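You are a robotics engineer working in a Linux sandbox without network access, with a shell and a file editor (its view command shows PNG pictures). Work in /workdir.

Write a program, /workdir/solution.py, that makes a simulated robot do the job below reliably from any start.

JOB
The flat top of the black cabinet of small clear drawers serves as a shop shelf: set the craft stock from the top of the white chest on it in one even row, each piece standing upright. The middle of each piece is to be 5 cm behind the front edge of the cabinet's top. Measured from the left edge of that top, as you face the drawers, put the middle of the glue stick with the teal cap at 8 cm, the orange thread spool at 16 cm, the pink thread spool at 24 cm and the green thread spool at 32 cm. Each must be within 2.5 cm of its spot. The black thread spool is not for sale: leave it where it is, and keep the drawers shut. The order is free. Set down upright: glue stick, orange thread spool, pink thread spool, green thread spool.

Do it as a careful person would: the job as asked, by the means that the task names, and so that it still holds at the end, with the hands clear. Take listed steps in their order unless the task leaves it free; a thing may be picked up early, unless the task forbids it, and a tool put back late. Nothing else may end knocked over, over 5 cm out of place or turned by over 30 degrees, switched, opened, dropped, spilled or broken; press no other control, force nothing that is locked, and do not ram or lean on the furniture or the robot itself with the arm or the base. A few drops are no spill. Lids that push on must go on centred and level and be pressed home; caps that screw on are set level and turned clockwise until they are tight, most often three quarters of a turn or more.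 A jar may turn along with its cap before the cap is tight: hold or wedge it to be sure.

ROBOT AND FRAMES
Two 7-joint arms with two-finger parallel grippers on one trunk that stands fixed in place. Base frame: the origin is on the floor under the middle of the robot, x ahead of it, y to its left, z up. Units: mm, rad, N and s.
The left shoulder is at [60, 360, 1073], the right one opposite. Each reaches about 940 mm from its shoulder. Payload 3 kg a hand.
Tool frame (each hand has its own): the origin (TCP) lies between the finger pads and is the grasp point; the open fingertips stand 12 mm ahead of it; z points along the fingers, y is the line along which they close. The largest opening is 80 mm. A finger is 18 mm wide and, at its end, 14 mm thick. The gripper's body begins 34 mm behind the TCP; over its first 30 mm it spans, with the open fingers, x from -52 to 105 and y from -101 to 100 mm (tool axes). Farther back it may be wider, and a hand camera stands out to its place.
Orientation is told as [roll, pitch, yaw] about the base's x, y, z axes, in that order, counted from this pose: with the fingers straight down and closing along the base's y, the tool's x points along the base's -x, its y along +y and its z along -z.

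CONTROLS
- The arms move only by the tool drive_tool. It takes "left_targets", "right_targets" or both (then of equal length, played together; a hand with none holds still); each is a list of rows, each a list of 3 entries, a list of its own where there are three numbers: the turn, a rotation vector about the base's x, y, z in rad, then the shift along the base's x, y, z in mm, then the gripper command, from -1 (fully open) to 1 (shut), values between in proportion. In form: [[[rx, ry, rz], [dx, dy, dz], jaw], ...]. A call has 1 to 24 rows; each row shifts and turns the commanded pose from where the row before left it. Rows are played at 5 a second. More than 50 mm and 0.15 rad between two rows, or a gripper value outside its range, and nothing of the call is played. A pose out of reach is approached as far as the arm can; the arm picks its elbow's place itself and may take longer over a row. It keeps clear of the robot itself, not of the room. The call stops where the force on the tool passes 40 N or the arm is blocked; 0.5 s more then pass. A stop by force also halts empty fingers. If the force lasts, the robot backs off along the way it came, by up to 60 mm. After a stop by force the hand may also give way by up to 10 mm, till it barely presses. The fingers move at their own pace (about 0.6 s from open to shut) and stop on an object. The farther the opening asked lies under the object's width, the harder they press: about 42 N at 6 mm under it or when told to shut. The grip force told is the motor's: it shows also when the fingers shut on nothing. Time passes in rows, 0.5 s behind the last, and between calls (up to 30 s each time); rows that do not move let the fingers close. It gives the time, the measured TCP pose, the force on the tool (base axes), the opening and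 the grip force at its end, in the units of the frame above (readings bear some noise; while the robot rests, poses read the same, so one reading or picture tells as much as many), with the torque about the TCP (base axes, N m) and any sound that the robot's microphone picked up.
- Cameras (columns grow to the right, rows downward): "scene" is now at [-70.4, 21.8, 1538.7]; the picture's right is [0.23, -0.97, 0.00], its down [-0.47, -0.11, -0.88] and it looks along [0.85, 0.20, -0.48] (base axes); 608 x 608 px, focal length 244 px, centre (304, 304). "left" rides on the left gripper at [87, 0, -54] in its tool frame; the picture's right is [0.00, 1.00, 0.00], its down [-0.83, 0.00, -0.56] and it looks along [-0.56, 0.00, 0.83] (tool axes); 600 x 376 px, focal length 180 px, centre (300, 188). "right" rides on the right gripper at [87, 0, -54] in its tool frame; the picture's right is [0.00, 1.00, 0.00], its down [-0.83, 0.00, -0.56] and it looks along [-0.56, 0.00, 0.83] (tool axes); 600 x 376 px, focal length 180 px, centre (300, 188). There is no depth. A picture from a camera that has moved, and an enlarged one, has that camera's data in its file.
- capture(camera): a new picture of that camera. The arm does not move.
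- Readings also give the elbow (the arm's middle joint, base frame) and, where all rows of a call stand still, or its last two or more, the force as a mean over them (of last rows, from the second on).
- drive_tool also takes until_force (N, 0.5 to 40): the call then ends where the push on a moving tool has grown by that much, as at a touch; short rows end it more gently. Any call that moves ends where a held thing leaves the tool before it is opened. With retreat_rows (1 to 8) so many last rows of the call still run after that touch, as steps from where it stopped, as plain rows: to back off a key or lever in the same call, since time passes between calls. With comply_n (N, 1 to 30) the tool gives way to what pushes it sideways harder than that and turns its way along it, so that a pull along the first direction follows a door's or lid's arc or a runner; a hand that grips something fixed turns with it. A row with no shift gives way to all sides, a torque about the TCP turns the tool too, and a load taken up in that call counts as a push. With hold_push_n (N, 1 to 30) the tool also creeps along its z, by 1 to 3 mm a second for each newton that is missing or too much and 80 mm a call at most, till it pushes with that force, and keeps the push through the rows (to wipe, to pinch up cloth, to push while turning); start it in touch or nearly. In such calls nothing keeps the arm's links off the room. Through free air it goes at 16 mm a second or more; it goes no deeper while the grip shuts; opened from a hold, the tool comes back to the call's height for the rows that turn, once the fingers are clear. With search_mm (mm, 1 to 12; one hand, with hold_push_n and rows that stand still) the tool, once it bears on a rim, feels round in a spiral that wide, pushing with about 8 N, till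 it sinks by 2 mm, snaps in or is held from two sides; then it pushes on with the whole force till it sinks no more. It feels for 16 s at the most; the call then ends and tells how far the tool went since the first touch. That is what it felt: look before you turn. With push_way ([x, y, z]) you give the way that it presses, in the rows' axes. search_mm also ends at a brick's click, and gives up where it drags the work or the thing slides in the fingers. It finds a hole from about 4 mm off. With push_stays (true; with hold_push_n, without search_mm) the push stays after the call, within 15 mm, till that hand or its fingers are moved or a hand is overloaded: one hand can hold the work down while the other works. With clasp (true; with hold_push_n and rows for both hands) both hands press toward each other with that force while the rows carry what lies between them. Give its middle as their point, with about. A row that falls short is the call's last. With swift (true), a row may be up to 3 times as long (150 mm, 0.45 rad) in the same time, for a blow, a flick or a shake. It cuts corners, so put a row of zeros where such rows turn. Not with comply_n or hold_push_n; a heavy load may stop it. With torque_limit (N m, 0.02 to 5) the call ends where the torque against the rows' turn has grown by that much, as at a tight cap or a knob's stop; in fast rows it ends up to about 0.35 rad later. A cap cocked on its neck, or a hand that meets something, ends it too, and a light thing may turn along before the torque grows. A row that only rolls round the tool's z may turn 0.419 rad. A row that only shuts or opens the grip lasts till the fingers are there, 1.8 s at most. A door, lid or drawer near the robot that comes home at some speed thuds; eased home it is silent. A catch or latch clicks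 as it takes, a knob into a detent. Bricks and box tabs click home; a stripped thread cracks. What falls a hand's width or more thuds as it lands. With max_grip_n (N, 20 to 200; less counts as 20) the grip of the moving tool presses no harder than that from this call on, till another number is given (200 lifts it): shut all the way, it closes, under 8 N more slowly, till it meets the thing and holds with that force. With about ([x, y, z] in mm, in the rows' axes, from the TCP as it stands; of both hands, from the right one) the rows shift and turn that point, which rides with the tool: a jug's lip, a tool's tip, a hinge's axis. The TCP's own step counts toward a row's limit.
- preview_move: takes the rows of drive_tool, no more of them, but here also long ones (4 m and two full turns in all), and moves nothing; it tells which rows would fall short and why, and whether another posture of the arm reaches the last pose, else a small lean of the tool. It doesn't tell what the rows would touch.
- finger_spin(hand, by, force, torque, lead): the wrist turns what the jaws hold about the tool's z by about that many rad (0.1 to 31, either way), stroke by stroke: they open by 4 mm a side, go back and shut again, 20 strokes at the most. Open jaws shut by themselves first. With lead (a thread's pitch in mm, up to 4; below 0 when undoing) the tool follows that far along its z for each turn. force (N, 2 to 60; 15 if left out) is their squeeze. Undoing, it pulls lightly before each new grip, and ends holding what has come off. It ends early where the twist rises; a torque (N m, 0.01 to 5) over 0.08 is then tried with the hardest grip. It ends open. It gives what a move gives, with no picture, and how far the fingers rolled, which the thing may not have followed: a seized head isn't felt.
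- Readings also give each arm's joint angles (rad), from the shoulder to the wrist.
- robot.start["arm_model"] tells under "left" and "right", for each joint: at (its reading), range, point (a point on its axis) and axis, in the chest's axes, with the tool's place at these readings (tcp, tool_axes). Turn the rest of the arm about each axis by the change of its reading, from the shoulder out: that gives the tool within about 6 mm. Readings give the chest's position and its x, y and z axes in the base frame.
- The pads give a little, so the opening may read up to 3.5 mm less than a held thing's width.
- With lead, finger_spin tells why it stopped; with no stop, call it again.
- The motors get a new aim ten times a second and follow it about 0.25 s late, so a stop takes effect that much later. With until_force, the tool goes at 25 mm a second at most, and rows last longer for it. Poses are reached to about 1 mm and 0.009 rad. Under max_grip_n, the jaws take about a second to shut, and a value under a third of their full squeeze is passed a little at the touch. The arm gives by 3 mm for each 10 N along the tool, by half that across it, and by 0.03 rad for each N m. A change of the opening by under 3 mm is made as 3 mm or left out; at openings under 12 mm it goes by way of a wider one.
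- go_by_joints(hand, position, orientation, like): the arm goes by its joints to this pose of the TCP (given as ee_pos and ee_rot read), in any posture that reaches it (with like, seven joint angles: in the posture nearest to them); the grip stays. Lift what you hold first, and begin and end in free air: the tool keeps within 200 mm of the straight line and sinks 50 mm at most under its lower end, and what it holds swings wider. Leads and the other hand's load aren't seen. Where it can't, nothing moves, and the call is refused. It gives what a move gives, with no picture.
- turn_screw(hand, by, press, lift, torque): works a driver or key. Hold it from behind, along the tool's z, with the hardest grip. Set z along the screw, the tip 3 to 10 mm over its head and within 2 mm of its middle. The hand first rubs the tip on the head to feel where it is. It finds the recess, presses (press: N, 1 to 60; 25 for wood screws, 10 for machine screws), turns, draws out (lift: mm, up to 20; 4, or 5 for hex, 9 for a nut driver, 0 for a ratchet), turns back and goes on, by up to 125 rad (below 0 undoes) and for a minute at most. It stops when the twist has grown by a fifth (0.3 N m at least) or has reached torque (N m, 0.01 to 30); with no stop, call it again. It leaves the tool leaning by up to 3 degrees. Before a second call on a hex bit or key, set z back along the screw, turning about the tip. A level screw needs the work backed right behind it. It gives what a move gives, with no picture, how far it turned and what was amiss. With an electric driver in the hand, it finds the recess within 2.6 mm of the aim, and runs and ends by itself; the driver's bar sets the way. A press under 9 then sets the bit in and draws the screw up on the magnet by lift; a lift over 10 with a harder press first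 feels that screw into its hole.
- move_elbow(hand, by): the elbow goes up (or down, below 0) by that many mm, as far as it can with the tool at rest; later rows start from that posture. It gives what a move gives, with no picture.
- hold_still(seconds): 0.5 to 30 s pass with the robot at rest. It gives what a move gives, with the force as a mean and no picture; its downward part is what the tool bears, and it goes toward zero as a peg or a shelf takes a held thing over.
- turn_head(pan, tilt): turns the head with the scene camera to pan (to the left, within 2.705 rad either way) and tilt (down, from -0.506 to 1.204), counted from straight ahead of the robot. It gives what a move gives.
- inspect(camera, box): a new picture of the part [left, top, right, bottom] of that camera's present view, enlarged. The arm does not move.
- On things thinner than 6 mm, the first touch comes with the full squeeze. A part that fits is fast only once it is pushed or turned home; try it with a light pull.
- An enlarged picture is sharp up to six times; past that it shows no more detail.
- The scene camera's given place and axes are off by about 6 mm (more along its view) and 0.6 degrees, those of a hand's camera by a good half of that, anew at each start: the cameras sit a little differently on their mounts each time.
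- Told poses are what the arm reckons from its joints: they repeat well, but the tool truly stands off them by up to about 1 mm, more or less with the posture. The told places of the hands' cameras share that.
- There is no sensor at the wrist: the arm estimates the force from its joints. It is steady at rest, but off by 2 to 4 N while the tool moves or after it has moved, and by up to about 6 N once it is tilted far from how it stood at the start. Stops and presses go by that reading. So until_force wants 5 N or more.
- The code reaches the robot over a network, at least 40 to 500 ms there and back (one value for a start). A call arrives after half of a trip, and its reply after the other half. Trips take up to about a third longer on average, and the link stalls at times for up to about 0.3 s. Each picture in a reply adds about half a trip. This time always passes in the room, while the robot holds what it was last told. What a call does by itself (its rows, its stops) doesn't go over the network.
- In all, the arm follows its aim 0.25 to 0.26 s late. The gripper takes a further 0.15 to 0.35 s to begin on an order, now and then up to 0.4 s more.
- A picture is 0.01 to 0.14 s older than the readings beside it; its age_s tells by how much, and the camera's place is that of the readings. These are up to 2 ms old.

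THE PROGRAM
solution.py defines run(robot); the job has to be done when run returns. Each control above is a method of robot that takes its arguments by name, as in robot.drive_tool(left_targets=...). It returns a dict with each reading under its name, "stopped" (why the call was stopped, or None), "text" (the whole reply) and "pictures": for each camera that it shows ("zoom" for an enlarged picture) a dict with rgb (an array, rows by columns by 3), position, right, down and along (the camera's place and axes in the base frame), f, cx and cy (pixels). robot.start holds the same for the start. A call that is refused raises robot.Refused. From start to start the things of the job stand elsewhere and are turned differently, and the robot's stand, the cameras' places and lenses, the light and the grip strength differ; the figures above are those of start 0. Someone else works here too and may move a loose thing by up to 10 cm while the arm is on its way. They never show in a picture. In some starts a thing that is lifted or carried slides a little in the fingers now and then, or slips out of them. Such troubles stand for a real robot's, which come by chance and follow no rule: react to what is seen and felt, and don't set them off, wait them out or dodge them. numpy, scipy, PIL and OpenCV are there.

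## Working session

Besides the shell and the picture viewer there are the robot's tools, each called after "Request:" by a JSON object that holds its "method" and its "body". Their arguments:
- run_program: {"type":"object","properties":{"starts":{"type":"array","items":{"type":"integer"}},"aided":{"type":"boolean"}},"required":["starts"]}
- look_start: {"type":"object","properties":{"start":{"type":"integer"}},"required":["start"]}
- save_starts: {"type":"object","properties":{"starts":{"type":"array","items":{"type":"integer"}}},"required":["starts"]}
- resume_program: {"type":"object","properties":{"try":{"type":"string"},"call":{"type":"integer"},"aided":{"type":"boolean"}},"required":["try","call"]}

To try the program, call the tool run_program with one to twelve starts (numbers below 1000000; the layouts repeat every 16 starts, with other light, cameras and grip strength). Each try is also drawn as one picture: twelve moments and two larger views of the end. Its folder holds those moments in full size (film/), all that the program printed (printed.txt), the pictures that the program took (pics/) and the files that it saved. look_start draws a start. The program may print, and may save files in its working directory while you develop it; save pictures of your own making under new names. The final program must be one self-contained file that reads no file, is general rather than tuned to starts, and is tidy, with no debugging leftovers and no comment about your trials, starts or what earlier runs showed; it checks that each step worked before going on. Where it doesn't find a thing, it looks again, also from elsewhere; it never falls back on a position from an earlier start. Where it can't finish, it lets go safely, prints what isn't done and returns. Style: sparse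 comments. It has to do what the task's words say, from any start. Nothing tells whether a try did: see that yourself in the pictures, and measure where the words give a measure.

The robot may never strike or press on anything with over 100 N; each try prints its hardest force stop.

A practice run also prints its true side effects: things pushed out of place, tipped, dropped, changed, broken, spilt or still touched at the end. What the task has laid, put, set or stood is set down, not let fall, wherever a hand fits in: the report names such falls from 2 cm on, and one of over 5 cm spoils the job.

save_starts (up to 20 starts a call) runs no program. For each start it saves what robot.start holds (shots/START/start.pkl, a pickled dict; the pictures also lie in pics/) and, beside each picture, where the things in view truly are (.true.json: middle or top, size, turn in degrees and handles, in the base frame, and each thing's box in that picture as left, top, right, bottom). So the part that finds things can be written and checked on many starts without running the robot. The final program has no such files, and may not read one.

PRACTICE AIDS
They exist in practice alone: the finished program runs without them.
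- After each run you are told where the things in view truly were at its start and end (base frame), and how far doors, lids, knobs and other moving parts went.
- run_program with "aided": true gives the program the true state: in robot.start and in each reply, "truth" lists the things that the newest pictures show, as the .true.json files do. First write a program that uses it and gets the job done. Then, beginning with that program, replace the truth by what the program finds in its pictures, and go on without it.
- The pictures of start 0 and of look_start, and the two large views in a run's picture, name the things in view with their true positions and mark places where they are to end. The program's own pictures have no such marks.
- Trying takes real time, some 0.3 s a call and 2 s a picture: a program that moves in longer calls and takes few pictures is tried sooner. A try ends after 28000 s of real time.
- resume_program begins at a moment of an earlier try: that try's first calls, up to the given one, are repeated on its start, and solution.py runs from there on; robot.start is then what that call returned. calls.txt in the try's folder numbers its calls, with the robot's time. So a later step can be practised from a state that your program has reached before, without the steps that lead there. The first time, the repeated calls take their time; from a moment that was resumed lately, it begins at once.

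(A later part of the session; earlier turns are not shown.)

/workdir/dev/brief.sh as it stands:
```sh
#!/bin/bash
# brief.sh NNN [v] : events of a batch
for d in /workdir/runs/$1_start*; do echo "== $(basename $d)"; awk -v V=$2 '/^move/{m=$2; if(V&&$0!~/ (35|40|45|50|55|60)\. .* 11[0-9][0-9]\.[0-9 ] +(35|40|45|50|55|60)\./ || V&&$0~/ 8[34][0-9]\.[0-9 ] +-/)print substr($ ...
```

Request:
{"method": "run_program", "body": {"starts": [32,33,34,35,36,37,38,39]}}

```text
start 32: the program ran to its end; ended at 150 s after 92 calls; force stops 0; side effects: thread spool is still touched; picture: runs/024_start32/film.png
truly, at the start (base frame, mm): glue stick middle [621.0, 410.0, 861.0], turned -90.0 degrees; button cabinet top top [908.0, 250.0, 1120.0], turned -90.0 degrees; thread spool middle [591.0, 336.0, 841.0], turned -107.0 degrees; thread spool middle [573.0, 175.0, 841.0], turned 176.0 degrees; thread spool middle [734.0, 119.0, 841.0], turned -27.0 degrees
truly, at the end (base frame, mm): glue stick middle [621.0, 410.0, 861.0], turned -90.0 degrees; button cabinet top top [908.0, 250.0, 1120.0], turned -90.0 degrees; thread spool middle [591.0, 336.0, 841.0], turned -107.0 degrees; thread spool middle [573.0, 175.0, 841.0], turned 176.0 degrees; thread spool middle [699.0, 199.0, 1105.0], turned -37.0 degrees; top third button cabinet drawer middle [903.0, 201.0, 1068.0], slid to 0.0 (shut 0.0, open 125.0); top right button cabinet drawer middle [903.0, 104.0, 1068.0], slid to 0.0 (shut 0.0, open 125.0); top second button cabinet drawer middle [903.0, 298.0, 1068.0], slid to 0.0 (shut 0.0, open 125.0); second third button cabinet drawer middle [903.0, 201.0, 995.0], slid to 0.0 (shut 0.0, open 125.0); second right button cabinet drawer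 middle [903.0, 104.0, 995.0], slid to 0.0 (shut 0.0, open 125.0); second second button cabinet drawer middle [903.0, 298.0, 995.0], slid to 0.0 (shut 0.0, open 125.0); third third button cabinet drawer middle [903.0, 201.0, 922.0], slid to 0.0 (shut 0.0, open 125.0); top left button cabinet drawer middle [903.0, 395.0, 1068.0], slid to 0.0 (shut 0.0, open 125.0); third right button cabinet drawer middle [903.0, 104.0, 922.0], slid to 0.0 (shut 0.0, open 125.0); third second button cabinet drawer middle [903.0, 298.0, 922.0], slid to 0.0 (shut 0.0, open 125.0); glue stick cap middle [621.0, 410.0, 900.0], turned -90.0 degrees
truly, parts that move: pattern book front half turns from 0 (shut) to 180 (open) degrees: -0 at the start, -0 to -0 on the way, -0 at the end; top third button cabinet drawer slides from 0 (shut) to 125 (open) mm: 0 at the start, 0 to 0 on the way, 0 at the end; top second button cabinet drawer slides from 0 (shut) to 125 (open) mm: 0 at the start, 0 to 0 on the way, 0 at the end; top left button cabinet drawer slides from 0 (shut) to 125 (open) mm: 0 at the start, 0 to 0 on the way, 0 at the end; top right button cabinet drawer slides from 0 (shut) to 125 (open) mm: 0 at the start, 0 to 0 on the way, 0 at the end; second second button cabinet drawer slides from 0 (shut) to 125 (open) mm: 0 at the start, 0 to 0 on the way, 0 at the end; second third button cabinet drawer slides from 0 (shut) to 125 (open) mm: 0 at the start, 0 to 0 on the way, 0 at the end; second left button cabinet drawer slides from 0 (shut) to 125 (open) mm: 0 at the start, 0 to 0 on the way, 0 at the end
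nd stopped on its way: out of reach
the hand stopped on its way: out of reach
the hand stopped on its way: out of reach
the hand stopped on its way: out of reach
the hand stopped on its way: out of reach
the hand stopped on its way: out of reach
the hand stopped on its way: out of reach
the hand stopped on its way: out of reach
the hand stopped on its way: out of reach
the hand stopped on its way: out of reach
the hand stopped on its way: out of reach
the hand stopped on its way: out of reach
the hand stopped on its way: out of reach
the hand stopped on its way: out of reach
the hand stopped on its way: out of reach
the hand stopped on its way: out of reach
the hand stopped on its way: out of reach
the hand stopped on its way: out of reach
the hand stopped on its way: out of reach
the hand stopped on its way: out of reach
the hand stopped on its way: out of reach
the hand stopped on its way: out of reach
the hand stopped on its way: out of reach
the hand stopped on its way: out of reach
the hand stopped on its way: out of reach
the hand stopped on its way: out of reach
the hand stopped on its way: out of reach
the hand stopped on its way: out of reach
the hand stopped on its way: out of reach
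the hand stopped on its way: out of reach
the hand stopped on its way: out of reach
the hand stopped on its way: out of reach
the hand stopped on its way: out of reach
the hand stopped on its way: out of reach
the hand stopped on its way: out of reach
the hand stopped on its way: out of reach
the hand stopped on its way: out of reach
the hand stopped on its way: out of reach
the hand stopped on its way: out of reach
the hand stopped on its way: out of reach
the hand stopped on its way: out of reach
the hand stopped on its way: out of reach
the hand stopped on its way: out of reach
the hand stopped on its way: out of reach
the hand stopped on its way: out of reach
the hand stopped on its way: out of reach
the hand stopped on its way: out of reach
the hand stopped on its way: out of reach
the hand stopped on its way: out of reach
the hand stopped on its way: out of reach
the hand stopped on its way: out of reach
the hand stopped on its way: out of reach
the hand stopped on its way: out of reach
Stopped: the hand stopped on its way: out of reach
Not done: the green thread spool was not found.
Not done: the pink thread spool is not standing in its place.
Not done: the orange thread spool is not standing in its place.
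Not done: the glue stick is not standing in its place.

start 33: the program ran to its end; ended at 249 s after 126 calls; force stops 0; side effects: none; picture: runs/024_start33/film.png
truly, at the start (base frame, mm): glue stick middle [614.0, 360.0, 861.0], turned -90.0 degrees; button cabinet top top [908.0, 200.0, 1120.0], turned -90.0 degrees; thread spool middle [724.0, 328.0, 841.0], turned 146.0 degrees; thread spool middle [665.0, 141.0, 841.0], turned 170.0 degrees; thread spool middle [691.0, 30.0, 841.0], turned -172.0 degrees; knitting pattern book middle [875.0, 200.0, 1543.0], turned -90.0 degrees; pattern book front half middle [875.0, 200.0, 1549.0], turned to -0.0 degrees (shut 0.0, open 180.0); glue stick cap middle [614.0, 360.0, 900.0], turned -90.0 degrees
truly, at the end (base frame, mm): glue stick middle [876.0, 321.0, 1161.0], turned -120.0 degrees; button cabinet top top [908.0, 200.0, 1120.0], turned -90.0 degrees; thread spool middle [877.0, 240.0, 1141.0], turned 145.0 degrees; thread spool middle [878.0, 160.0, 1141.0], turned 156.0 degrees; thread spool middle [878.0, 80.0, 1141.0], turned 106.0 degrees; glue stick cap middle [876.0, 321.0, 1200.0], turned -119.0 degrees; top second button cabinet drawer middle [903.0, 248.0, 1068.0], slid to 0.0 (shut 0.0, open 125.0); top third button cabinet drawer middle [903.0, 151.0, 1068.0], slid to 0.0 (shut 0.0, open 125.0); top left button cabinet drawer middle [903.0, 345.0, 1068.0], slid to 0.0 (shut 0.0, open 125.0); second second button cabinet drawer middle [903.0, 248.0, 995.0], slid to 0.0 (shut 0.0, open 125.0); second third button cabinet drawer middle [903.0, 151.0, 995.0], slid to 0.0 (shut 0.0, open 125.0); top right button cabinet drawer middle [903.0, 54.0, 1068.0],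 slid to 0.0 (shut 0.0, open 125.0); second left button cabinet drawer middle [903.0, 345.0, 995.0], slid to 0.0 (shut 0.0, open 125.0); second right button cabinet drawer middle [903.0, 54.0, 995.0], slid to 0.0 (shut 0.0, open 125.0); third second button cabinet drawer middle [903.0, 248.0, 922.0], slid to 0.0 (shut 0.0, open 125.0); third third button cabinet drawer middle [903.0, 151.0, 922.0], slid to 0.0 (shut 0.0, open 125.0)
truly, parts that move: pattern book front half turns from 0 (shut) to 180 (open) degrees: -0 at the start, -0 to -0 on the way, -0 at the end; top third button cabinet drawer slides from 0 (shut) to 125 (open) mm: 0 at the start, 0 to 0 on the way, 0 at the end; top second button cabinet drawer slides from 0 (shut) to 125 (open) mm: 0 at the start, 0 to 0 on the way, 0 at the end; top left button cabinet drawer slides from 0 (shut) to 125 (open) mm: 0 at the start, 0 to 0 on the way, 0 at the end; top right button cabinet drawer slides from 0 (shut) to 125 (open) mm: 0 at the start, 0 to 0 on the way, 0 at the end; second second button cabinet drawer slides from 0 (shut) to 125 (open) mm: 0 at the start, 0 to 0 on the way, 0 at the end; second third button cabinet drawer slides from 0 (shut) to 125 (open) mm: 0 at the start, 0 to 0 on the way, 0 at the end; second left button cabinet drawer slides from 0 (shut) to 125 (open) mm: 0 at the start, 0 to 0 on the way, 0 at the end

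start 34: the program ran to its end; ended at 207 s after 131 calls; force stops 0; side effects: none; picture: runs/024_start34/film.png
truly, at the start (base frame, mm): glue stick middle [601.0, 360.0, 861.0], turned -90.0 degrees; button cabinet top top [908.0, 200.0, 1120.0], turned -90.0 degrees; thread spool middle [574.0, 270.0, 841.0], turned -103.0 degrees; thread spool middle [681.0, 82.0, 841.0], turned 77.0 degrees; thread spool middle [644.0, 33.0, 841.0], turned 0.0 degrees; glue stick cap middle [601.0, 360.0, 900.0], turned -90.0 degrees
truly, at the end (base frame, mm): glue stick middle [875.0, 318.0, 1161.0], turned -120.0 degrees; button cabinet top top [908.0, 200.0, 1120.0], turned -90.0 degrees; thread spool middle [877.0, 239.0, 1141.0], turned -125.0 degrees; thread spool middle [876.0, 159.0, 1141.0], turned 61.0 degrees; thread spool middle [877.0, 78.0, 1141.0], turned -38.0 degrees; glue stick cap middle [875.0, 318.0, 1200.0], turned -120.0 degrees; top second button cabinet drawer middle [903.0, 248.0, 1068.0], slid to 0.0 (shut 0.0, open 125.0); top third button cabinet drawer middle [903.0, 151.0, 1068.0], slid to 0.0 (shut 0.0, open 125.0); top left button cabinet drawer middle [903.0, 345.0, 1068.0], slid to 0.0 (shut 0.0, open 125.0); second second button cabinet drawer middle [903.0, 248.0, 995.0], slid to 0.0 (shut 0.0, open 125.0); second third button cabinet drawer middle [903.0, 151.0, 995.0], slid to 0.0 (shut 0.0, open 125.0); top right button cabinet drawer middle [903.0, 54.0, 1068.0], slid to 0.0 (shut 0.0, open 125.0); second left button cabinet drawer middle [903.0, 345.0, 995.0], slid to 0.0 (shut 0.0, open 125.0); second right button cabinet drawer middle [903.0, 54.0, 995.0], slid to 0.0 (shut 0.0, open 125.0);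 third second button cabinet drawer middle [903.0, 248.0, 922.0], slid to 0.0 (shut 0.0, open 125.0); third third button cabinet drawer middle [903.0, 151.0, 922.0], slid to 0.0 (shut 0.0, open 125.0)
truly, parts that move: pattern book front half turns from 0 (shut) to 180 (open) degrees: -0 at the start, -0 to -0 on the way, -0 at the end; top third button cabinet drawer slides from 0 (shut) to 125 (open) mm: 0 at the start, 0 to 0 on the way, 0 at the end; top second button cabinet drawer slides from 0 (shut) to 125 (open) mm: 0 at the start, 0 to 0 on the way, 0 at the end; top left button cabinet drawer slides from 0 (shut) to 125 (open) mm: 0 at the start, 0 to 0 on the way, 0 at the end; top right button cabinet drawer slides from 0 (shut) to 125 (open) mm: 0 at the start, 0 to 0 on the way, 0 at the end; second second button cabinet drawer slides from 0 (shut) to 125 (open) mm: 0 at the start, 0 to 0 on the way, 0 at the end; second third button cabinet drawer slides from 0 (shut) to 125 (open) mm: 0 at the start, 0 to 0 on the way, 0 at the end; second left button cabinet drawer slides from 0 (shut) to 125 (open) mm: 0 at the start, 0 to 0 on the way, 0 at the end

start 35: the program ran to its end; ended at 249 s after 127 calls; force stops 0; side effects: none; picture: runs/024_start35/film.png
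truly, at the start (base frame, mm): glue stick middle [585.0, 410.0, 861.0], turned -90.0 degrees; button cabinet top top [908.0, 250.0, 1120.0], turned -90.0 degrees; thread spool middle [624.0, 269.0, 841.0], turned 26.0 degrees; thread spool middle [597.0, 177.0, 841.0], turned -101.0 degrees; thread spool middle [648.0, 79.0, 841.0], turned -101.0 degrees; part-used ball of yarn middle [820.0, 40.0, 1561.0], turned 50.0 degrees
truly, at the end (base frame, mm): glue stick middle [876.0, 369.0, 1161.0], turned -112.0 degrees; button cabinet top top [908.0, 250.0, 1120.0], turned -90.0 degrees; thread spool middle [877.0, 288.0, 1141.0], turned 10.0 degrees; thread spool middle [877.0, 208.0, 1141.0], turned -107.0 degrees; thread spool middle [878.0, 128.0, 1141.0], turned -92.0 degrees; glue stick cap middle [876.0, 369.0, 1200.0], turned -112.0 degrees; top second button cabinet drawer middle [903.0, 298.0, 1068.0], slid to 0.0 (shut 0.0, open 125.0); top third button cabinet drawer middle [903.0, 201.0, 1068.0], slid to 0.0 (shut 0.0, open 125.0); top left button cabinet drawer middle [903.0, 395.0, 1068.0], slid to 0.0 (shut 0.0, open 125.0); second second button cabinet drawer middle [903.0, 298.0, 995.0], slid to 0.0 (shut 0.0, open 125.0); second third button cabinet drawer middle [903.0, 201.0, 995.0], slid to 0.0 (shut 0.0, open 125.0); top right button cabinet drawer middle [903.0, 104.0, 1068.0], slid to 0.0 (shut 0.0, open 125.0); second left button cabinet drawer middle [903.0, 395.0, 995.0], slid to 0.0 (shut 0.0, open 125.0); second right button cabinet drawer middle [903.0, 104.0, 995.0], slid to 0.0 (shut 0.0, open 125.0); third second button cabinet drawer middle [903.0, 298.0, 922.0], slid to 0.0 (shut 0.0, open 125.0); third third button cabinet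 drawer middle [903.0, 201.0, 922.0], slid to 0.0 (shut 0.0, open 125.0)
truly, parts that move: pattern book front half turns from 0 (shut) to 180 (open) degrees: -0 at the start, -0 to -0 on the way, -0 at the end; top third button cabinet drawer slides from 0 (shut) to 125 (open) mm: 0 at the start, 0 to 0 on the way, 0 at the end; top second button cabinet drawer slides from 0 (shut) to 125 (open) mm: 0 at the start, 0 to 0 on the way, 0 at the end; top left button cabinet drawer slides from 0 (shut) to 125 (open) mm: 0 at the start, 0 to 0 on the way, 0 at the end; top right button cabinet drawer slides from 0 (shut) to 125 (open) mm: 0 at the start, 0 to 0 on the way, 0 at the end; second second button cabinet drawer slides from 0 (shut) to 125 (open) mm: 0 at the start, 0 to 0 on the way, 0 at the end; second third button cabinet drawer slides from 0 (shut) to 125 (open) mm: 0 at the start, 0 to 0 on the way, 0 at the end; second left button cabinet drawer slides from 0 (shut) to 125 (open) mm: 0 at the start, 0 to 0 on the way, 0 at the end

start 36: the program ran to its end; ended at 317 s after 183 calls; force stops 0; side effects: none; picture: runs/024_start36/film.png
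truly, at the start (base frame, mm): glue stick middle [684.0, 410.0, 861.0], turned -90.0 degrees; button cabinet top top [908.0, 250.0, 1120.0], turned -90.0 degrees; thread spool middle [709.0, 357.0, 841.0], turned 90.0 degrees; thread spool middle [647.0, 189.0, 841.0], turned -180.0 degrees; thread spool middle [675.0, 116.0, 841.0], turned 14.0 degrees
truly, at the end (base frame, mm): glue stick middle [877.0, 369.0, 1161.0], turned -98.0 degrees; button cabinet top top [908.0, 250.0, 1120.0], turned -90.0 degrees; thread spool middle [876.0, 290.0, 1141.0], turned 15.0 degrees; thread spool middle [880.0, 209.0, 1141.0], turned 135.0 degrees; thread spool middle [878.0, 129.0, 1141.0], turned -4.0 degrees; glue stick cap middle [877.0, 369.0, 1200.0], turned -98.0 degrees; top second button cabinet drawer middle [903.0, 299.0, 1068.0], slid to 0.0 (shut 0.0, open 125.0); top third button cabinet drawer middle [903.0, 202.0, 1068.0], slid to 0.0 (shut 0.0, open 125.0); top left button cabinet drawer middle [903.0, 396.0, 1068.0], slid to 0.0 (shut 0.0, open 125.0); second second button cabinet drawer middle [903.0, 299.0, 995.0], slid to 0.0 (shut 0.0, open 125.0); second third button cabinet drawer middle [903.0, 202.0, 995.0], slid to 0.0 (shut 0.0, open 125.0); top right button cabinet drawer middle [903.0, 105.0, 1068.0], slid to 0.0 (shut 0.0, open 125.0); second left button cabinet drawer middle [903.0, 396.0, 995.0], slid to 0.0 (shut 0.0, open 125.0); second right button cabinet drawer middle [903.0, 105.0, 995.0], slid to 0.0 (shut 0.0, open 125.0); third second button cabinet drawer middle [903.0, 299.0, 922.0], slid to 0.0 (shut 0.0, open 125.0); third third button cabinet drawer middle [903.0, 202.0, 922.0], slid to 0.0 (shut 0.0, open 125.0)
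truly, parts that move: pattern book front half turns from 0 (shut) to 180 (open) degrees: -0 at the start, -0 to -0 on the way, -0 at the end; top third button cabinet drawer slides from 0 (shut) to 125 (open) mm: 0 at the start, 0 to 0 on the way, 0 at the end; top second button cabinet drawer slides from 0 (shut) to 125 (open) mm: 0 at the start, 0 to 0 on the way, 0 at the end; top right button cabinet drawer slides from 0 (shut) to 125 (open) mm: 0 at the start, 0 to 0 on the way, 0 at the end; top left button cabinet drawer slides from 0 (shut) to 125 (open) mm: 0 at the start, 0 to 0 on the way, 0 at the end; second second button cabinet drawer slides from 0 (shut) to 125 (open) mm: 0 at the start, 0 to 0 on the way, 0 at the end; second third button cabinet drawer slides from 0 (shut) to 125 (open) mm: 0 at the start, 0 to 0 on the way, 0 at the end; second left button cabinet drawer slides from 0 (shut) to 125 (open) mm: 0 at the start, 0 to 0 on the way, 0 at the end
the hand stopped on its way: stopped in row 8 (left hand): the held thing left the tool; t
the glue stick has shifted
the pink thread spool has shifted

start 37: the program ran to its end; ended at 195 s after 126 calls; force stops 0; side effects: none; picture: runs/024_start37/film.png
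truly, at the start (base frame, mm): glue stick middle [667.0, 360.0, 861.0], turned -90.0 degrees; button cabinet top top [908.0, 200.0, 1120.0], turned -90.0 degrees; thread spool middle [717.0, 322.0, 841.0], turned 167.0 degrees; thread spool middle [681.0, 168.0, 841.0], turned -13.0 degrees; thread spool middle [589.0, 55.0, 841.0], turned 117.0 degrees; glue stick cap middle [667.0, 360.0, 900.0], turned -90.0 degrees
truly, at the end (base frame, mm): glue stick middle [875.0, 314.0, 1161.0], turned -104.0 degrees; button cabinet top top [908.0, 200.0, 1120.0], turned -90.0 degrees; thread spool middle [875.0, 239.0, 1141.0], turned 160.0 degrees; thread spool middle [877.0, 158.0, 1141.0], turned -26.0 degrees; thread spool middle [878.0, 78.0, 1141.0], turned 110.0 degrees; glue stick cap middle [875.0, 314.0, 1200.0], turned -104.0 degrees; top second button cabinet drawer middle [903.0, 248.0, 1068.0], slid to 0.0 (shut 0.0, open 125.0); top third button cabinet drawer middle [903.0, 151.0, 1068.0], slid to 0.0 (shut 0.0, open 125.0); top left button cabinet drawer middle [903.0, 345.0, 1068.0], slid to 0.0 (shut 0.0, open 125.0); second second button cabinet drawer middle [903.0, 248.0, 995.0], slid to 0.0 (shut 0.0, open 125.0); second third button cabinet drawer middle [903.0, 151.0, 995.0], slid to 0.0 (shut 0.0, open 125.0); top right button cabinet drawer middle [903.0, 54.0, 1068.0], slid to 0.0 (shut 0.0, open 125.0); second left button cabinet drawer middle [903.0, 345.0, 995.0], slid to 0.0 (shut 0.0, open 125.0); second right button cabinet drawer middle [903.0, 54.0, 995.0], slid to 0.0 (shut 0.0, open 125.0); third second button cabinet drawer middle [903.0, 248.0, 922.0], slid to 0.0 (shut 0.0, open 125.0); third third button cabinet drawer middle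 [903.0, 151.0, 922.0], slid to 0.0 (shut 0.0, open 125.0)
truly, parts that move: pattern book front half turns from 0 (shut) to 180 (open) degrees: -0 at the start, -0 to -0 on the way, -0 at the end; top second button cabinet drawer slides from 0 (shut) to 125 (open) mm: 0 at the start, 0 to 0 on the way, 0 at the end; top third button cabinet drawer slides from 0 (shut) to 125 (open) mm: 0 at the start, 0 to 0 on the way, 0 at the end; top left button cabinet drawer slides from 0 (shut) to 125 (open) mm: 0 at the start, 0 to 0 on the way, 0 at the end; top right button cabinet drawer slides from 0 (shut) to 125 (open) mm: 0 at the start, 0 to 0 on the way, 0 at the end; second second button cabinet drawer slides from 0 (shut) to 125 (open) mm: 0 at the start, 0 to 0 on the way, 0 at the end; second third button cabinet drawer slides from 0 (shut) to 125 (open) mm: 0 at the start, 0 to 0 on the way, 0 at the end; second left button cabinet drawer slides from 0 (shut) to 125 (open) mm: 0 at the start, 0 to 0 on the way, 0 at the end

start 38: the program ran to its end; ended at 584 s after 299 calls; force stops 0; side effects: none; picture: runs/024_start38/film.png
truly, at the start (base frame, mm): glue stick middle [672.0, 360.0, 861.0], turned -90.0 degrees; button cabinet top top [958.0, 200.0, 1120.0], turned -90.0 degrees; thread spool middle [775.0, 246.0, 841.0], turned -152.0 degrees; thread spool middle [711.0, 164.0, 841.0], turned 103.0 degrees; thread spool middle [781.0, 84.0, 841.0], turned 128.0 degrees
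truly, at the end (base frame, mm): glue stick middle [927.0, 321.0, 1161.0], turned -118.0 degrees; button cabinet top top [958.0, 200.0, 1120.0], turned -90.0 degrees; thread spool middle [926.0, 240.0, 1141.0], turned -28.0 degrees; thread spool middle [928.0, 160.0, 1141.0], turned 88.0 degrees; thread spool middle [928.0, 81.0, 1141.0], turned 66.0 degrees; glue stick cap middle [927.0, 321.0, 1200.0], turned -118.0 degrees; top second button cabinet drawer middle [953.0, 249.0, 1068.0], slid to -0.0 (shut 0.0, open 125.0); top third button cabinet drawer middle [953.0, 152.0, 1068.0], slid to 0.0 (shut 0.0, open 125.0); top left button cabinet drawer middle [953.0, 346.0, 1068.0], slid to 0.0 (shut 0.0, open 125.0); second second button cabinet drawer middle [953.0, 249.0, 995.0], slid to 0.0 (shut 0.0, open 125.0); second third button cabinet drawer middle [953.0, 152.0, 995.0], slid to 0.0 (shut 0.0, open 125.0); top right button cabinet drawer middle [953.0, 55.0, 1068.0], slid to 0.0 (shut 0.0, open 125.0); second left button cabinet drawer middle [953.0, 346.0, 995.0], slid to 0.0 (shut 0.0, open 125.0); second right button cabinet drawer middle [953.0, 55.0, 995.0], slid to 0.0 (shut 0.0, open 125.0); third second button cabinet drawer middle [953.0, 249.0, 922.0], slid to 0.0 (shut 0.0, open 125.0); third third button cabinet drawer middle [953.0, 152.0, 922.0], slid to 0.0 (shut 0.0, open 125.0)
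truly, parts that move: pattern book front half turns from 0 (shut) to 180 (open) degrees: -0 at the start, -0 to -0 on the way, -0 at the end; top third button cabinet drawer slides from 0 (shut) to 125 (open) mm: 0 at the start, 0 to 0 on the way, 0 at the end; top second button cabinet drawer slides from 0 (shut) to 125 (open) mm: 0 at the start, 0 to 0 on the way, -0 at the end; top right button cabinet drawer slides from 0 (shut) to 125 (open) mm: 0 at the start, 0 to 0 on the way, 0 at the end; top left button cabinet drawer slides from 0 (shut) to 125 (open) mm: 0 at the start, 0 to 0 on the way, 0 at the end; second second button cabinet drawer slides from 0 (shut) to 125 (open) mm: 0 at the start, 0 to 0 on the way, 0 at the end; second third button cabinet drawer slides from 0 (shut) to 125 (open) mm: 0 at the start, 0 to 0 on the way, 0 at the end; second left button cabinet drawer slides from 0 (shut) to 125 (open) mm: 0 at the start, 0 to 0 on the way, 0 at the end
the hand stopped on its way: stopped in row 12 (left hand): the held thing left the tool; 
the orange thread spool has shifted
the hand stopped on its way: stopped in row 7 (left hand): the held thing left the tool; t
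the hand stopped on its way: stopped in row 11 (left hand): the held thing left the tool; 
the orange thread spool has shifted

start 39: the program ran to its end; ended at 230 s after 146 calls; force stops 0; side effects: thread spool tipped; thread spool on the floor; picture: runs/024_start39/film.png
truly, at the start (base frame, mm): glue stick middle [615.0, 360.0, 861.0], turned -90.0 degrees; button cabinet top top [908.0, 200.0, 1120.0], turned -90.0 degrees; thread spool middle [578.0, 230.0, 841.0], turned -45.0 degrees; thread spool middle [599.0, 92.0, 841.0], turned -31.0 degrees; thread spool middle [676.0, 69.0, 841.0], turned 172.0 degrees; knitting pattern book middle [875.0, 200.0, 1543.0], turned -90.0 degrees; pattern book front half middle [875.0, 200.0, 1549.0], turned to -0.0 degrees (shut 0.0, open 180.0); part-used ball of yarn middle [820.0, -10.0, 1561.0], turned 50.0 degrees
truly, at the end (base frame, mm): glue stick middle [878.0, 329.0, 1161.0], turned -120.0 degrees; button cabinet top top [908.0, 200.0, 1120.0], turned -90.0 degrees; thread spool middle [876.0, 241.0, 1141.0], turned -68.0 degrees; thread spool middle [225.0, 146.0, 14.0], turned 85.0 degrees; thread spool middle [876.0, 80.0, 1141.0], turned 75.0 degrees; glue stick cap middle [878.0, 329.0, 1200.0], turned -120.0 degrees; top second button cabinet drawer middle [903.0, 249.0, 1068.0], slid to 0.0 (shut 0.0, open 125.0); top third button cabinet drawer middle [903.0, 152.0, 1068.0], slid to 0.0 (shut 0.0, open 125.0); top left button cabinet drawer middle [903.0, 346.0, 1068.0], slid to 0.0 (shut 0.0, open 125.0); second second button cabinet drawer middle [903.0, 249.0, 995.0], slid to 0.0 (shut 0.0, open 125.0); second third button cabinet drawer middle [903.0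, 152.0, 995.0], slid to 0.0 (shut 0.0, open 125.0); top right button cabinet drawer middle [903.0, 55.0, 1068.0], slid to 0.0 (shut 0.0, open 125.0); second left button cabinet drawer middle [903.0, 346.0, 995.0], slid to 0.0 (shut 0.0, open 125.0); second right button cabinet drawer middle [903.0, 55.0, 995.0], slid to 0.0 (shut 0.0, open 125.0); third second button cabinet drawer middle [903.0, 249.0, 922.0], slid to 0.0 (shut 0.0, open 125.0); third third button cabinet drawer middle [903.0, 152.0, 922.0], slid to 0.0 (shut 0.0, open 125.0)
truly, parts that move: pattern book front half turns from 0 (shut) to 180 (open) degrees: -0 at the start, -0 to -0 on the way, -0 at the end; top second button cabinet drawer slides from 0 (shut) to 125 (open) mm: 0 at the start, 0 to 0 on the way, 0 at the end; top third button cabinet drawer slides from 0 (shut) to 125 (open) mm: 0 at the start, 0 to 0 on the way, 0 at the end; top left button cabinet drawer slides from 0 (shut) to 125 (open) mm: 0 at the start, 0 to 0 on the way, 0 at the end; top right button cabinet drawer slides from 0 (shut) to 125 (open) mm: 0 at the start, 0 to 0 on the way, 0 at the end; second second button cabinet drawer slides from 0 (shut) to 125 (open) mm: 0 at the start, 0 to 0 on the way, 0 at the end; second third button cabinet drawer slides from 0 (shut) to 125 (open) mm: 0 at the start, 0 to 0 on the way, 0 at the end; second left button cabinet drawer slides from 0 (shut) to 125 (open) mm: 0 at the start, 0 to 0 on the way, 0 at the end
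the hand stopped on its way: stopped in row 9 (left hand): the held thing left the tool; t
the glue stick has shifted
Not done: the pink thread spool was not found.
```

```bash
cd /workdir && dev/brief.sh 024 v
```

```text
== 024_start32
green STOP out of reach [ 753 130 1070 45 -15 ] 16 [ 753 130 1070 45 -15 ]
green STOP out of reach [ 747 137 1075 44 -14] 16 [ 747 137 1075 44 -14]
green STOP out of reach [ 740 144 1079 44 -13] 16 [ 740 144 1079 44 -13]
green STOP out of reach [ 735 152 1084 44 -12] 16 [ 735 152 1084 44 -12]
green STOP out of reach [ 728 160 1088 44 -12] 16 [ 728 160 1088 44 -12]
green STOP out of reach [ 727 161 1089 44 -12] 16 [ 727 161 1089 44 -12]
green STOP out of reach [ 726 161 1089 44 -12] 16 [ 726 161 1089 44 -12]
green STOP out of reach [ 726 162 1090 44 -11] 16 [ 726 162 1090 44 -11]
green STOP out of reach [ 725 163 1091 44 -11] 16 [ 725 163 1091 44 -11]
green STOP out of reach [ 724 164 1091 44 -11] 16 [ 724 164 1091 44 -11]
green STOP out of reach [ 724 165 1091 44 -11] 16 [ 724 165 1091 44 -11]
green STOP out of reach [ 723 166 1092 44 -11] 16 [ 723 166 1092 44 -11]
green STOP out of reach [ 722 167 1093 44 -11] 16 [ 722 167 1093 44 -11]
green STOP out of reach [ 721 168 1093 44 -11] 16 [ 721 168 1093 44 -11]
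green STOP out of reach [ 721 169 1094 44 -11] 16 [ 721 169 1094 44 -11]
green STOP out of reach [ 719 170 1095 44 -11] 16 [ 719 170 1095 44 -11]
green STOP out of reach [ 719 171 1095 43 -11] 16 [ 719 171 1095 43 -11]
green STOP out of reach [ 718 172 1095 43 -11] 16 [ 718 172 1095 43 -11]
green STOP out of reach [ 717 173 1096 43 -10] 16 [ 717 173 1096 43 -10]
green STOP out of reach [ 717 174 1096 43 -10] 16 [ 717 174 1096 43 -10]
green STOP out of reach [ 716 175 1097 43 -10] 16 [ 716 175 1097 43 -10]
green STOP out of reach [ 715 175 1097 43 -10] 16 [ 715 175 1097 43 -10]
green STOP out of reach [ 714 177 1099 43 -10] 16 [ 714 177 1099 43 -10]
green STOP out of reach [ 714 178 1098 43 -10] 16 [ 714 178 1098 43 -10]
green STOP out of reach [ 712 179 1099 43 -10] 16 [ 712 179 1099 43 -10]
green STOP out of reach [ 712 180 1100 43 -10] 16 [ 712 180 1100 43 -10]
green STOP out of reach [ 711 181 1100 43 -10] 16 [ 711 181 1100 43 -10]
green STOP out of reach [ 711 182 1100 43 -10] 16 [ 711 182 1100 43 -10]
green STOP out of reach [ 709 182 1101 43 -10] 16 [ 709 182 1101 43 -10]
green STOP out of reach [ 709 183 1101 43 -9] 16 [ 709 183 1101 43 -9]
green STOP out of reach [ 709 185 1102 43 -9] 16 [ 709 185 1102 43 -9]
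green STOP out of reach [ 707 185 1102 43 -9] 16 [ 707 185 1102 43 -9]
green STOP out of reach [ 707 186 1103 43 -9] 16 [ 707 186 1103 43 -9]
green STOP out of reach [ 706 187 1104 43 -9] 16 [ 706 187 1104 43 -9]
green STOP out of reach [ 705 189 1104 43 -9] 16 [ 705 189 1104 43 -9]
green STOP out of reach [ 705 190 1105 43 -9] 16 [ 705 190 1105 43 -9]
green STOP out of reach [ 703 190 1105 43 -9] 16 [ 703 190 1105 43 -9]
green STOP out of reach [ 703 190 1106 43 -8] 16 [ 703 190 1106 43 -8]
green STOP out of reach [ 702 192 1107 43 -8] 16 [ 702 192 1107 43 -8]
green STOP out of reach [ 702 193 1106 43 -8] 16 [ 702 193 1106 43 -8]
green STOP out of reach [ 700 194 1107 43 -8] 16 [ 700 194 1107 43 -8]
green STOP out of reach [ 700 195 1107 43 -8] 16 [ 700 195 1107 43 -8]
green STOP out of reach [ 700 196 1108 43 -8] 16 [ 700 196 1108 43 -8]
green STOP out of reach [ 699 197 1109 43 -8] 16 [ 699 197 1109 43 -8]
green STOP out of reach [ 698 197 1109 43 -8] 16 [ 698 197 1109 43 -8]
green STOP out of reach [ 697 199 1110 43 -8] 16 [ 697 199 1110 43 -8]
green STOP out of reach [ 697 199 1110 43 -8] 16 [ 697 199 1110 43 -8]
green STOP out of reach [ 697 199 1110 43 -8] 16 [ 697 199 1110 43 -8]
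green STOP out of reach [ 697 199 1110 43 -8] 16 [ 697 199 1110 43 -8]
green STOP out of reach [ 697 199 1110 43 -8] 16 [ 697 199 1110 43 -8]
green STOP out of reach [ 697 199 1110 43 -8] 16 [ 697 199 1110 43 -8]
green STOP out of reach [ 697 199 1110 43 -8] 16 [ 697 199 1110 43 -8]
green STOP out of reach [ 697 199 1110 43 -8] 16 [ 697 199 1110 43 -8]
green STOP out of reach [ 697 199 1110 43 -8] 16 [ 697 199 1110 43 -8]
green STOP out of reach [ 697 199 1110 43 -8] 16 [ 697 199 1110 43 -8]
green STOP out of reach [ 697 199 1110 43 -8] 16 [ 697 199 1110 43 -8]
green STOP out of reach [ 697 199 1110 43 -8] 16 [ 697 199 1110 43 -8]
green STOP out of reach [ 697 199 1110 43 -8] 16 [ 697 199 1110 43 -8]
green STOP out of reach [ 697 199 1110 43 -8] 16 [ 697 199 1110 43 -8]
green STOP out of reach [ 697 199 1110 43 -8] 16 [ 697 199 1110 43 -8]
green STOP out of reach [ 697 199 1110 43 -8] 16 [ 697 199 1110 43 -8]
!! Not done: the green was not found.
!! Not done: the pink is not standing in its place.
!! Not done: the orange is not standing in its place.
!! Not done: the glue stick is not standing in its place.
== 024_start33
move none t226
move none t243
== 024_start34
move none t190
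move none t202
== 024_start35
move none t226
move none t242
== 024_start36
pink STOP stopped in row 8 (left hand): the held thing left the t [699 199 920 44 -3] 0 
!! the glue stick has shifted
move pink room 7 14 [636 206 840 -35 176 ] [ 871 209 1146 55 0 ] t234
!! the pink has shifted
move pink room 8 15 [644 203 840 -25 -3] [ 871 209 1146 65 0 ] t260
move none t298
move none t312
== 024_start37
move none t179
move none t190
== 024_start38
orange STOP stopped in row 12 (left hand): the held thing left the [ 802 241 1161 44 -7]
move orange room 7 10 [645 462 837 35 129] [677 211 837 0 90 ] t233
move orange room 8 15 [673 214 837 -25 179] [ 921 240 1143 65 0 ] t280
!! the orange has shifted
move orange room 8 15 [682 213 837 -25 -1] [ 921 240 1143 65 0 ] t302
orange STOP stopped in row 7 (left hand): the held thing left the t [ 733 232 1053 41 -0]
move orange room 9 6 [661 214 841 55 15 ] [679 209 836 -30 0 ] t341
move orange room 8 15 [673 209 837 -25 180 ] [ 921 240 1143 65 0 ] t383
orange STOP stopped in row 11 (left hand): the held thing left the [750 226 960 27 75] 0 
move orange room 9 6 [738 172 841 55 0 ] [679 209 836 -30 0 ] t437
move orange room 8 15 [673 209 837 -25 180 ] [ 921 240 1143 65 0 ] t484
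!! the orange has shifted
move orange room 8 15 [675 200 837 -25 178] [ 921 240 1143 65 0 ] t510
move none t563
move none t578
== 024_start39
pink STOP stopped in row 9 (left hand): the held thing left the t [ 751 161 1090 44 -14]
!! the glue stick has shifted
move none t203
move none t229
!! Not done: the pink was not found.
```

```bash
cd /workdir; ls dev dev/parts runs | head -80; wc -l dev/parts/*; cat dev/parts/1_head.py
```

```text
dev:
3_plan_old.py
aided1.py
base.py
brief.sh
build.sh
cover.json
data.py
debug.py
ed.py
exp.py
geo.py
geom.py
ident.py
kin.py
lay.py
lib.py
m.png
m_left0.png
m_left1.png
m_right0.png
m_right1.png
m_scene0.png
m_scene1.png
mont.py
parts
parts_v1
parts_v2
quiet.py
t1.py
t2.py
t3.py
t4.py
t5.py
t6.py
tplan.py
truecam.json
truecam.py
x_drop.py
x_slip.py
x_slip2.py
x_stat.py

dev/parts:
1_head.py
2_see.py
3_plan.py
4_motion.py
5_job.py

runs:
002_start0
003_start0
004_start0
005_start0
006_start1
006_start10
006_start13
006_start15
006_start2
006_start3
006_start4
006_start5
006_start6
006_start8
007_start4
008_start6
009_start1
010_start1
011_start16
011_start18
011_start19
011_start20
011_start21
011_start22
011_start23
011_start24
012_start18
013_start18
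014_start18
  205 dev/parts/1_head.py
  342 dev/parts/2_see.py
  347 dev/parts/3_plan.py
  139 dev/parts/4_motion.py
  302 dev/parts/5_job.py
 1335 total
"""Sets a glue stick and three thread spools in a row on top of the drawer cabinet.

The left arm does the work, guided by its hand camera. The row is at the end of its reach, so
pieces are taken with a leaning hand. A pose is [x, y, z, tilt, heading]: the TCP in mm, the
fingers' lean from straight down, and the way the camera's side of the hand faces, in degrees.
"""
from collections import Counter
from dataclasses import dataclass, field
from functools import lru_cache

import cv2
import numpy as np
from scipy.spatial.transform import Rotation

UP = np.array([0.0, 0.0, 1.0])
FINGERS_DOWN = np.diag([-1.0, 1.0, -1.0])

GLUE, ORANGE, PINK, GREEN, BLACK = ("glue stick", "orange thread spool", "pink thread spool",
                                    "green thread spool", "black thread spool")
ROW = {GREEN: 320.0, PINK: 240.0, ORANGE: 160.0, GLUE: 80.0}  # from the top's left edge
ROW_DEPTH = 50.0
ROW_TOLERANCE = 17.0

CABINET_WIDTH, CABINET_DEPTH, CABINET_HEIGHT = 400.0, 160.0, 300.0
CHEST_LEDGE, CHEST_SIDE = 275.0, 100.0  # how far the chest's top juts out round the cabinet

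PADS = np.array([0.0, 0.0, 3.0])  # their middle, in the tool's frame
OPENING, WIDE_OPENING = 52.0, 72.0


class Trouble(Exception):
    """A step did not work out."""


def unit(v):
    v = np.asarray(v, float)
    return v / np.linalg.norm(v, axis=-1, keepdims=True)


def level(heading):
    a = np.radians(heading)
    return np.stack([np.cos(a), np.sin(a), np.zeros_like(a)], -1)


def heading_of(v):
    return np.degrees(np.arctan2(v[1], v[0]))


def angle_between(a, b):
    return np.degrees(np.arccos(np.clip((a * b).sum(-1), -1, 1)))


def tool_axes(pose):
    """The tool's x, y and z as the columns of a matrix, for one pose or many."""
    pose = np.asarray(pose, float)
    tilt, ahead = np.radians(pose[..., 3:4]), level(pose[..., 4])
    x = np.cos(tilt) * ahead + np.sin(tilt) * UP
    z = np.sin(tilt) * ahead - np.cos(tilt) * UP
    return np.stack([x, np.cross(z, x), z], -1)


def shifted(pose, by):
    pose = np.array(pose, float)
    pose[..., :3] += by
    return pose


def box_corners(low, high):
    return np.array(np.meshgrid(*zip(low, high)), float).reshape(3, -1).T


@dataclass(frozen=True)
class Shape:
    radius: float
    height: float
    grip: float  # height at which the pads take it
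    tilt: float  # the hand's best tilt for that
    lean: float  # it still comes to stand if let go at this angle
    makeshift: tuple  # other heights to take it at when it lies, and by how much askew at most


SPOOL = Shape(13.7, 43.0, 24.0, 46.0, 13.0, ((4, 15), (21.5, 30), (39, 15)))
STICK = Shape(12.2, 91.0, 54.0, 55.0, 6.0, ((12, 30), (30, 45), (54, 45), (79, 30)))
SHAPES = {GREEN: SPOOL, PINK: SPOOL, ORANGE: SPOOL, GLUE: STICK, BLACK: SPOOL}


@dataclass
class Piece:
    name: str
    foot: np.ndarray
    axis: np.ndarray = field(default_factory=UP.copy)

    @classmethod
    def resting(cls, name, point, axis):
        """The piece standing or lying with its middle over a point of a surface."""
        shape = SHAPES[name]
        rise = shape.height / 2 if abs(axis[2]) > 0.5 else shape.radius
        return cls(name, point + rise * UP - axis * shape.height / 2, axis)

    @property
    def shape(self):
        return SHAPES[self.name]

    @property
    def middle(self):
        return self.at(self.shape.height / 2)

    @property
    def upright(self):
        return self.axis[2] > 0.5

    @property
    def lying(self):
        return abs(self.axis[2]) <= 0.5

    def at(self, height):
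        return self.foot + np.multiply.outer(height, self.axis)

    @property
    def lowest(self):
        along = self.axis[2]
        return (self.foot[2] + min(along, 0) * self.shape.height
                - self.shape.radius * np.sqrt(max(1 - along ** 2, 0)))

    def reversed(self):
        return Piece(self.name, self.at(self.shape.height), -self.axis)

    def turned(self, angle, pivot):
        turn = Rotation.from_euler("z", angle, degrees=True)
        return Piece(self.name, pivot + turn.apply(self.foot - pivot), turn.apply(self.axis))

    def to_tool(self, position, axes):
        return Piece(self.name, (self.foot - position) @ axes, self.axis @ axes)

    def to_base(self, position, axes):
        return Piece(self.name, position + axes @ self.foot, axes @ self.axis)

    def distance(self, other):
        """How far either end is from the same end of the other."""
        ends = np.array([0, self.shape.height])
        return np.linalg.norm(self.at(ends) - other.at(ends), axis=1).max()

    def core(self):
        return self.at(np.linspace(0, self.shape.height, int(self.shape.height / 8) + 2))

    def gap(self, other):
        span = np.linalg.norm(self.core()[:, None] - other.core(), axis=2).min()
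        return span - self.shape.radius - other.shape.radius

    def skin(self):
        a = unit(np.cross(self.axis, UP if self.lying else [1.0, 0, 0]))
        ring = level(np.arange(0, 360, 36.0)) @ [a, np.cross(self.axis, a), self.axis]
        return (self.core()[:, None] + self.shape.radius * ring).reshape(-1, 3)


@dataclass
class Cabinet:
    """Its frame starts at the top's front left corner: x runs back, y to the left, z up."""
    corner: np.ndarray
    yaw: float

    @property
    def axes(self):
        return np.array([level(self.yaw), level(self.yaw + 90), UP])

    def to_base(self, points):
        return self.corner + np.asarray(points, float) @ self.axes

    def to_local(self, points):
        return (points - self.corner) @ self.axes.T

    def pose(self, x, y, z, tilt, heading=0.0):
        return np.array([*self.to_base([x, y, z]), tilt, heading])

    def home(self, tilt=30.0):
        return self.pose(-170, -180, 60, tilt)

    def aloft(self):
        return self.pose(-260, -180, 120, 30)

    def spot(self, name):
        return self.to_base([ROW_DEPTH, -ROW[name], 0])

    @property
    def base(self):
        return self.corner[2] - CABINET_HEIGHT

    def carries(self, point):
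        return point[2] > self.corner[2] - 30

    def body(self):
        return self.to_base(box_corners([0, -CABINET_WIDTH, -CABINET_HEIGHT], [CABINET_DEPTH, 0, 0]))

    def chest(self):
        return self.to_base(box_corners([-CHEST_LEDGE, -CABINET_WIDTH - CHEST_SIDE, -CABINET_HEIGHT],
                                        [CABINET_DEPTH, CHEST_SIDE, -CABINET_HEIGHT]))

    def surface_under(self, point):
        """Height of the cabinet's or chest's top under a point, or None."""
        x, y, _ = self.to_local(point)
        if 0 < x < CABINET_DEPTH and -CABINET_WIDTH < y < 0:
            return self.corner[2]
        if -CHEST_LEDGE < x < CABINET_DEPTH and -CABINET_WIDTH - CHEST_SIDE < y < CHEST_SIDE:
            return self.base
        return None
```

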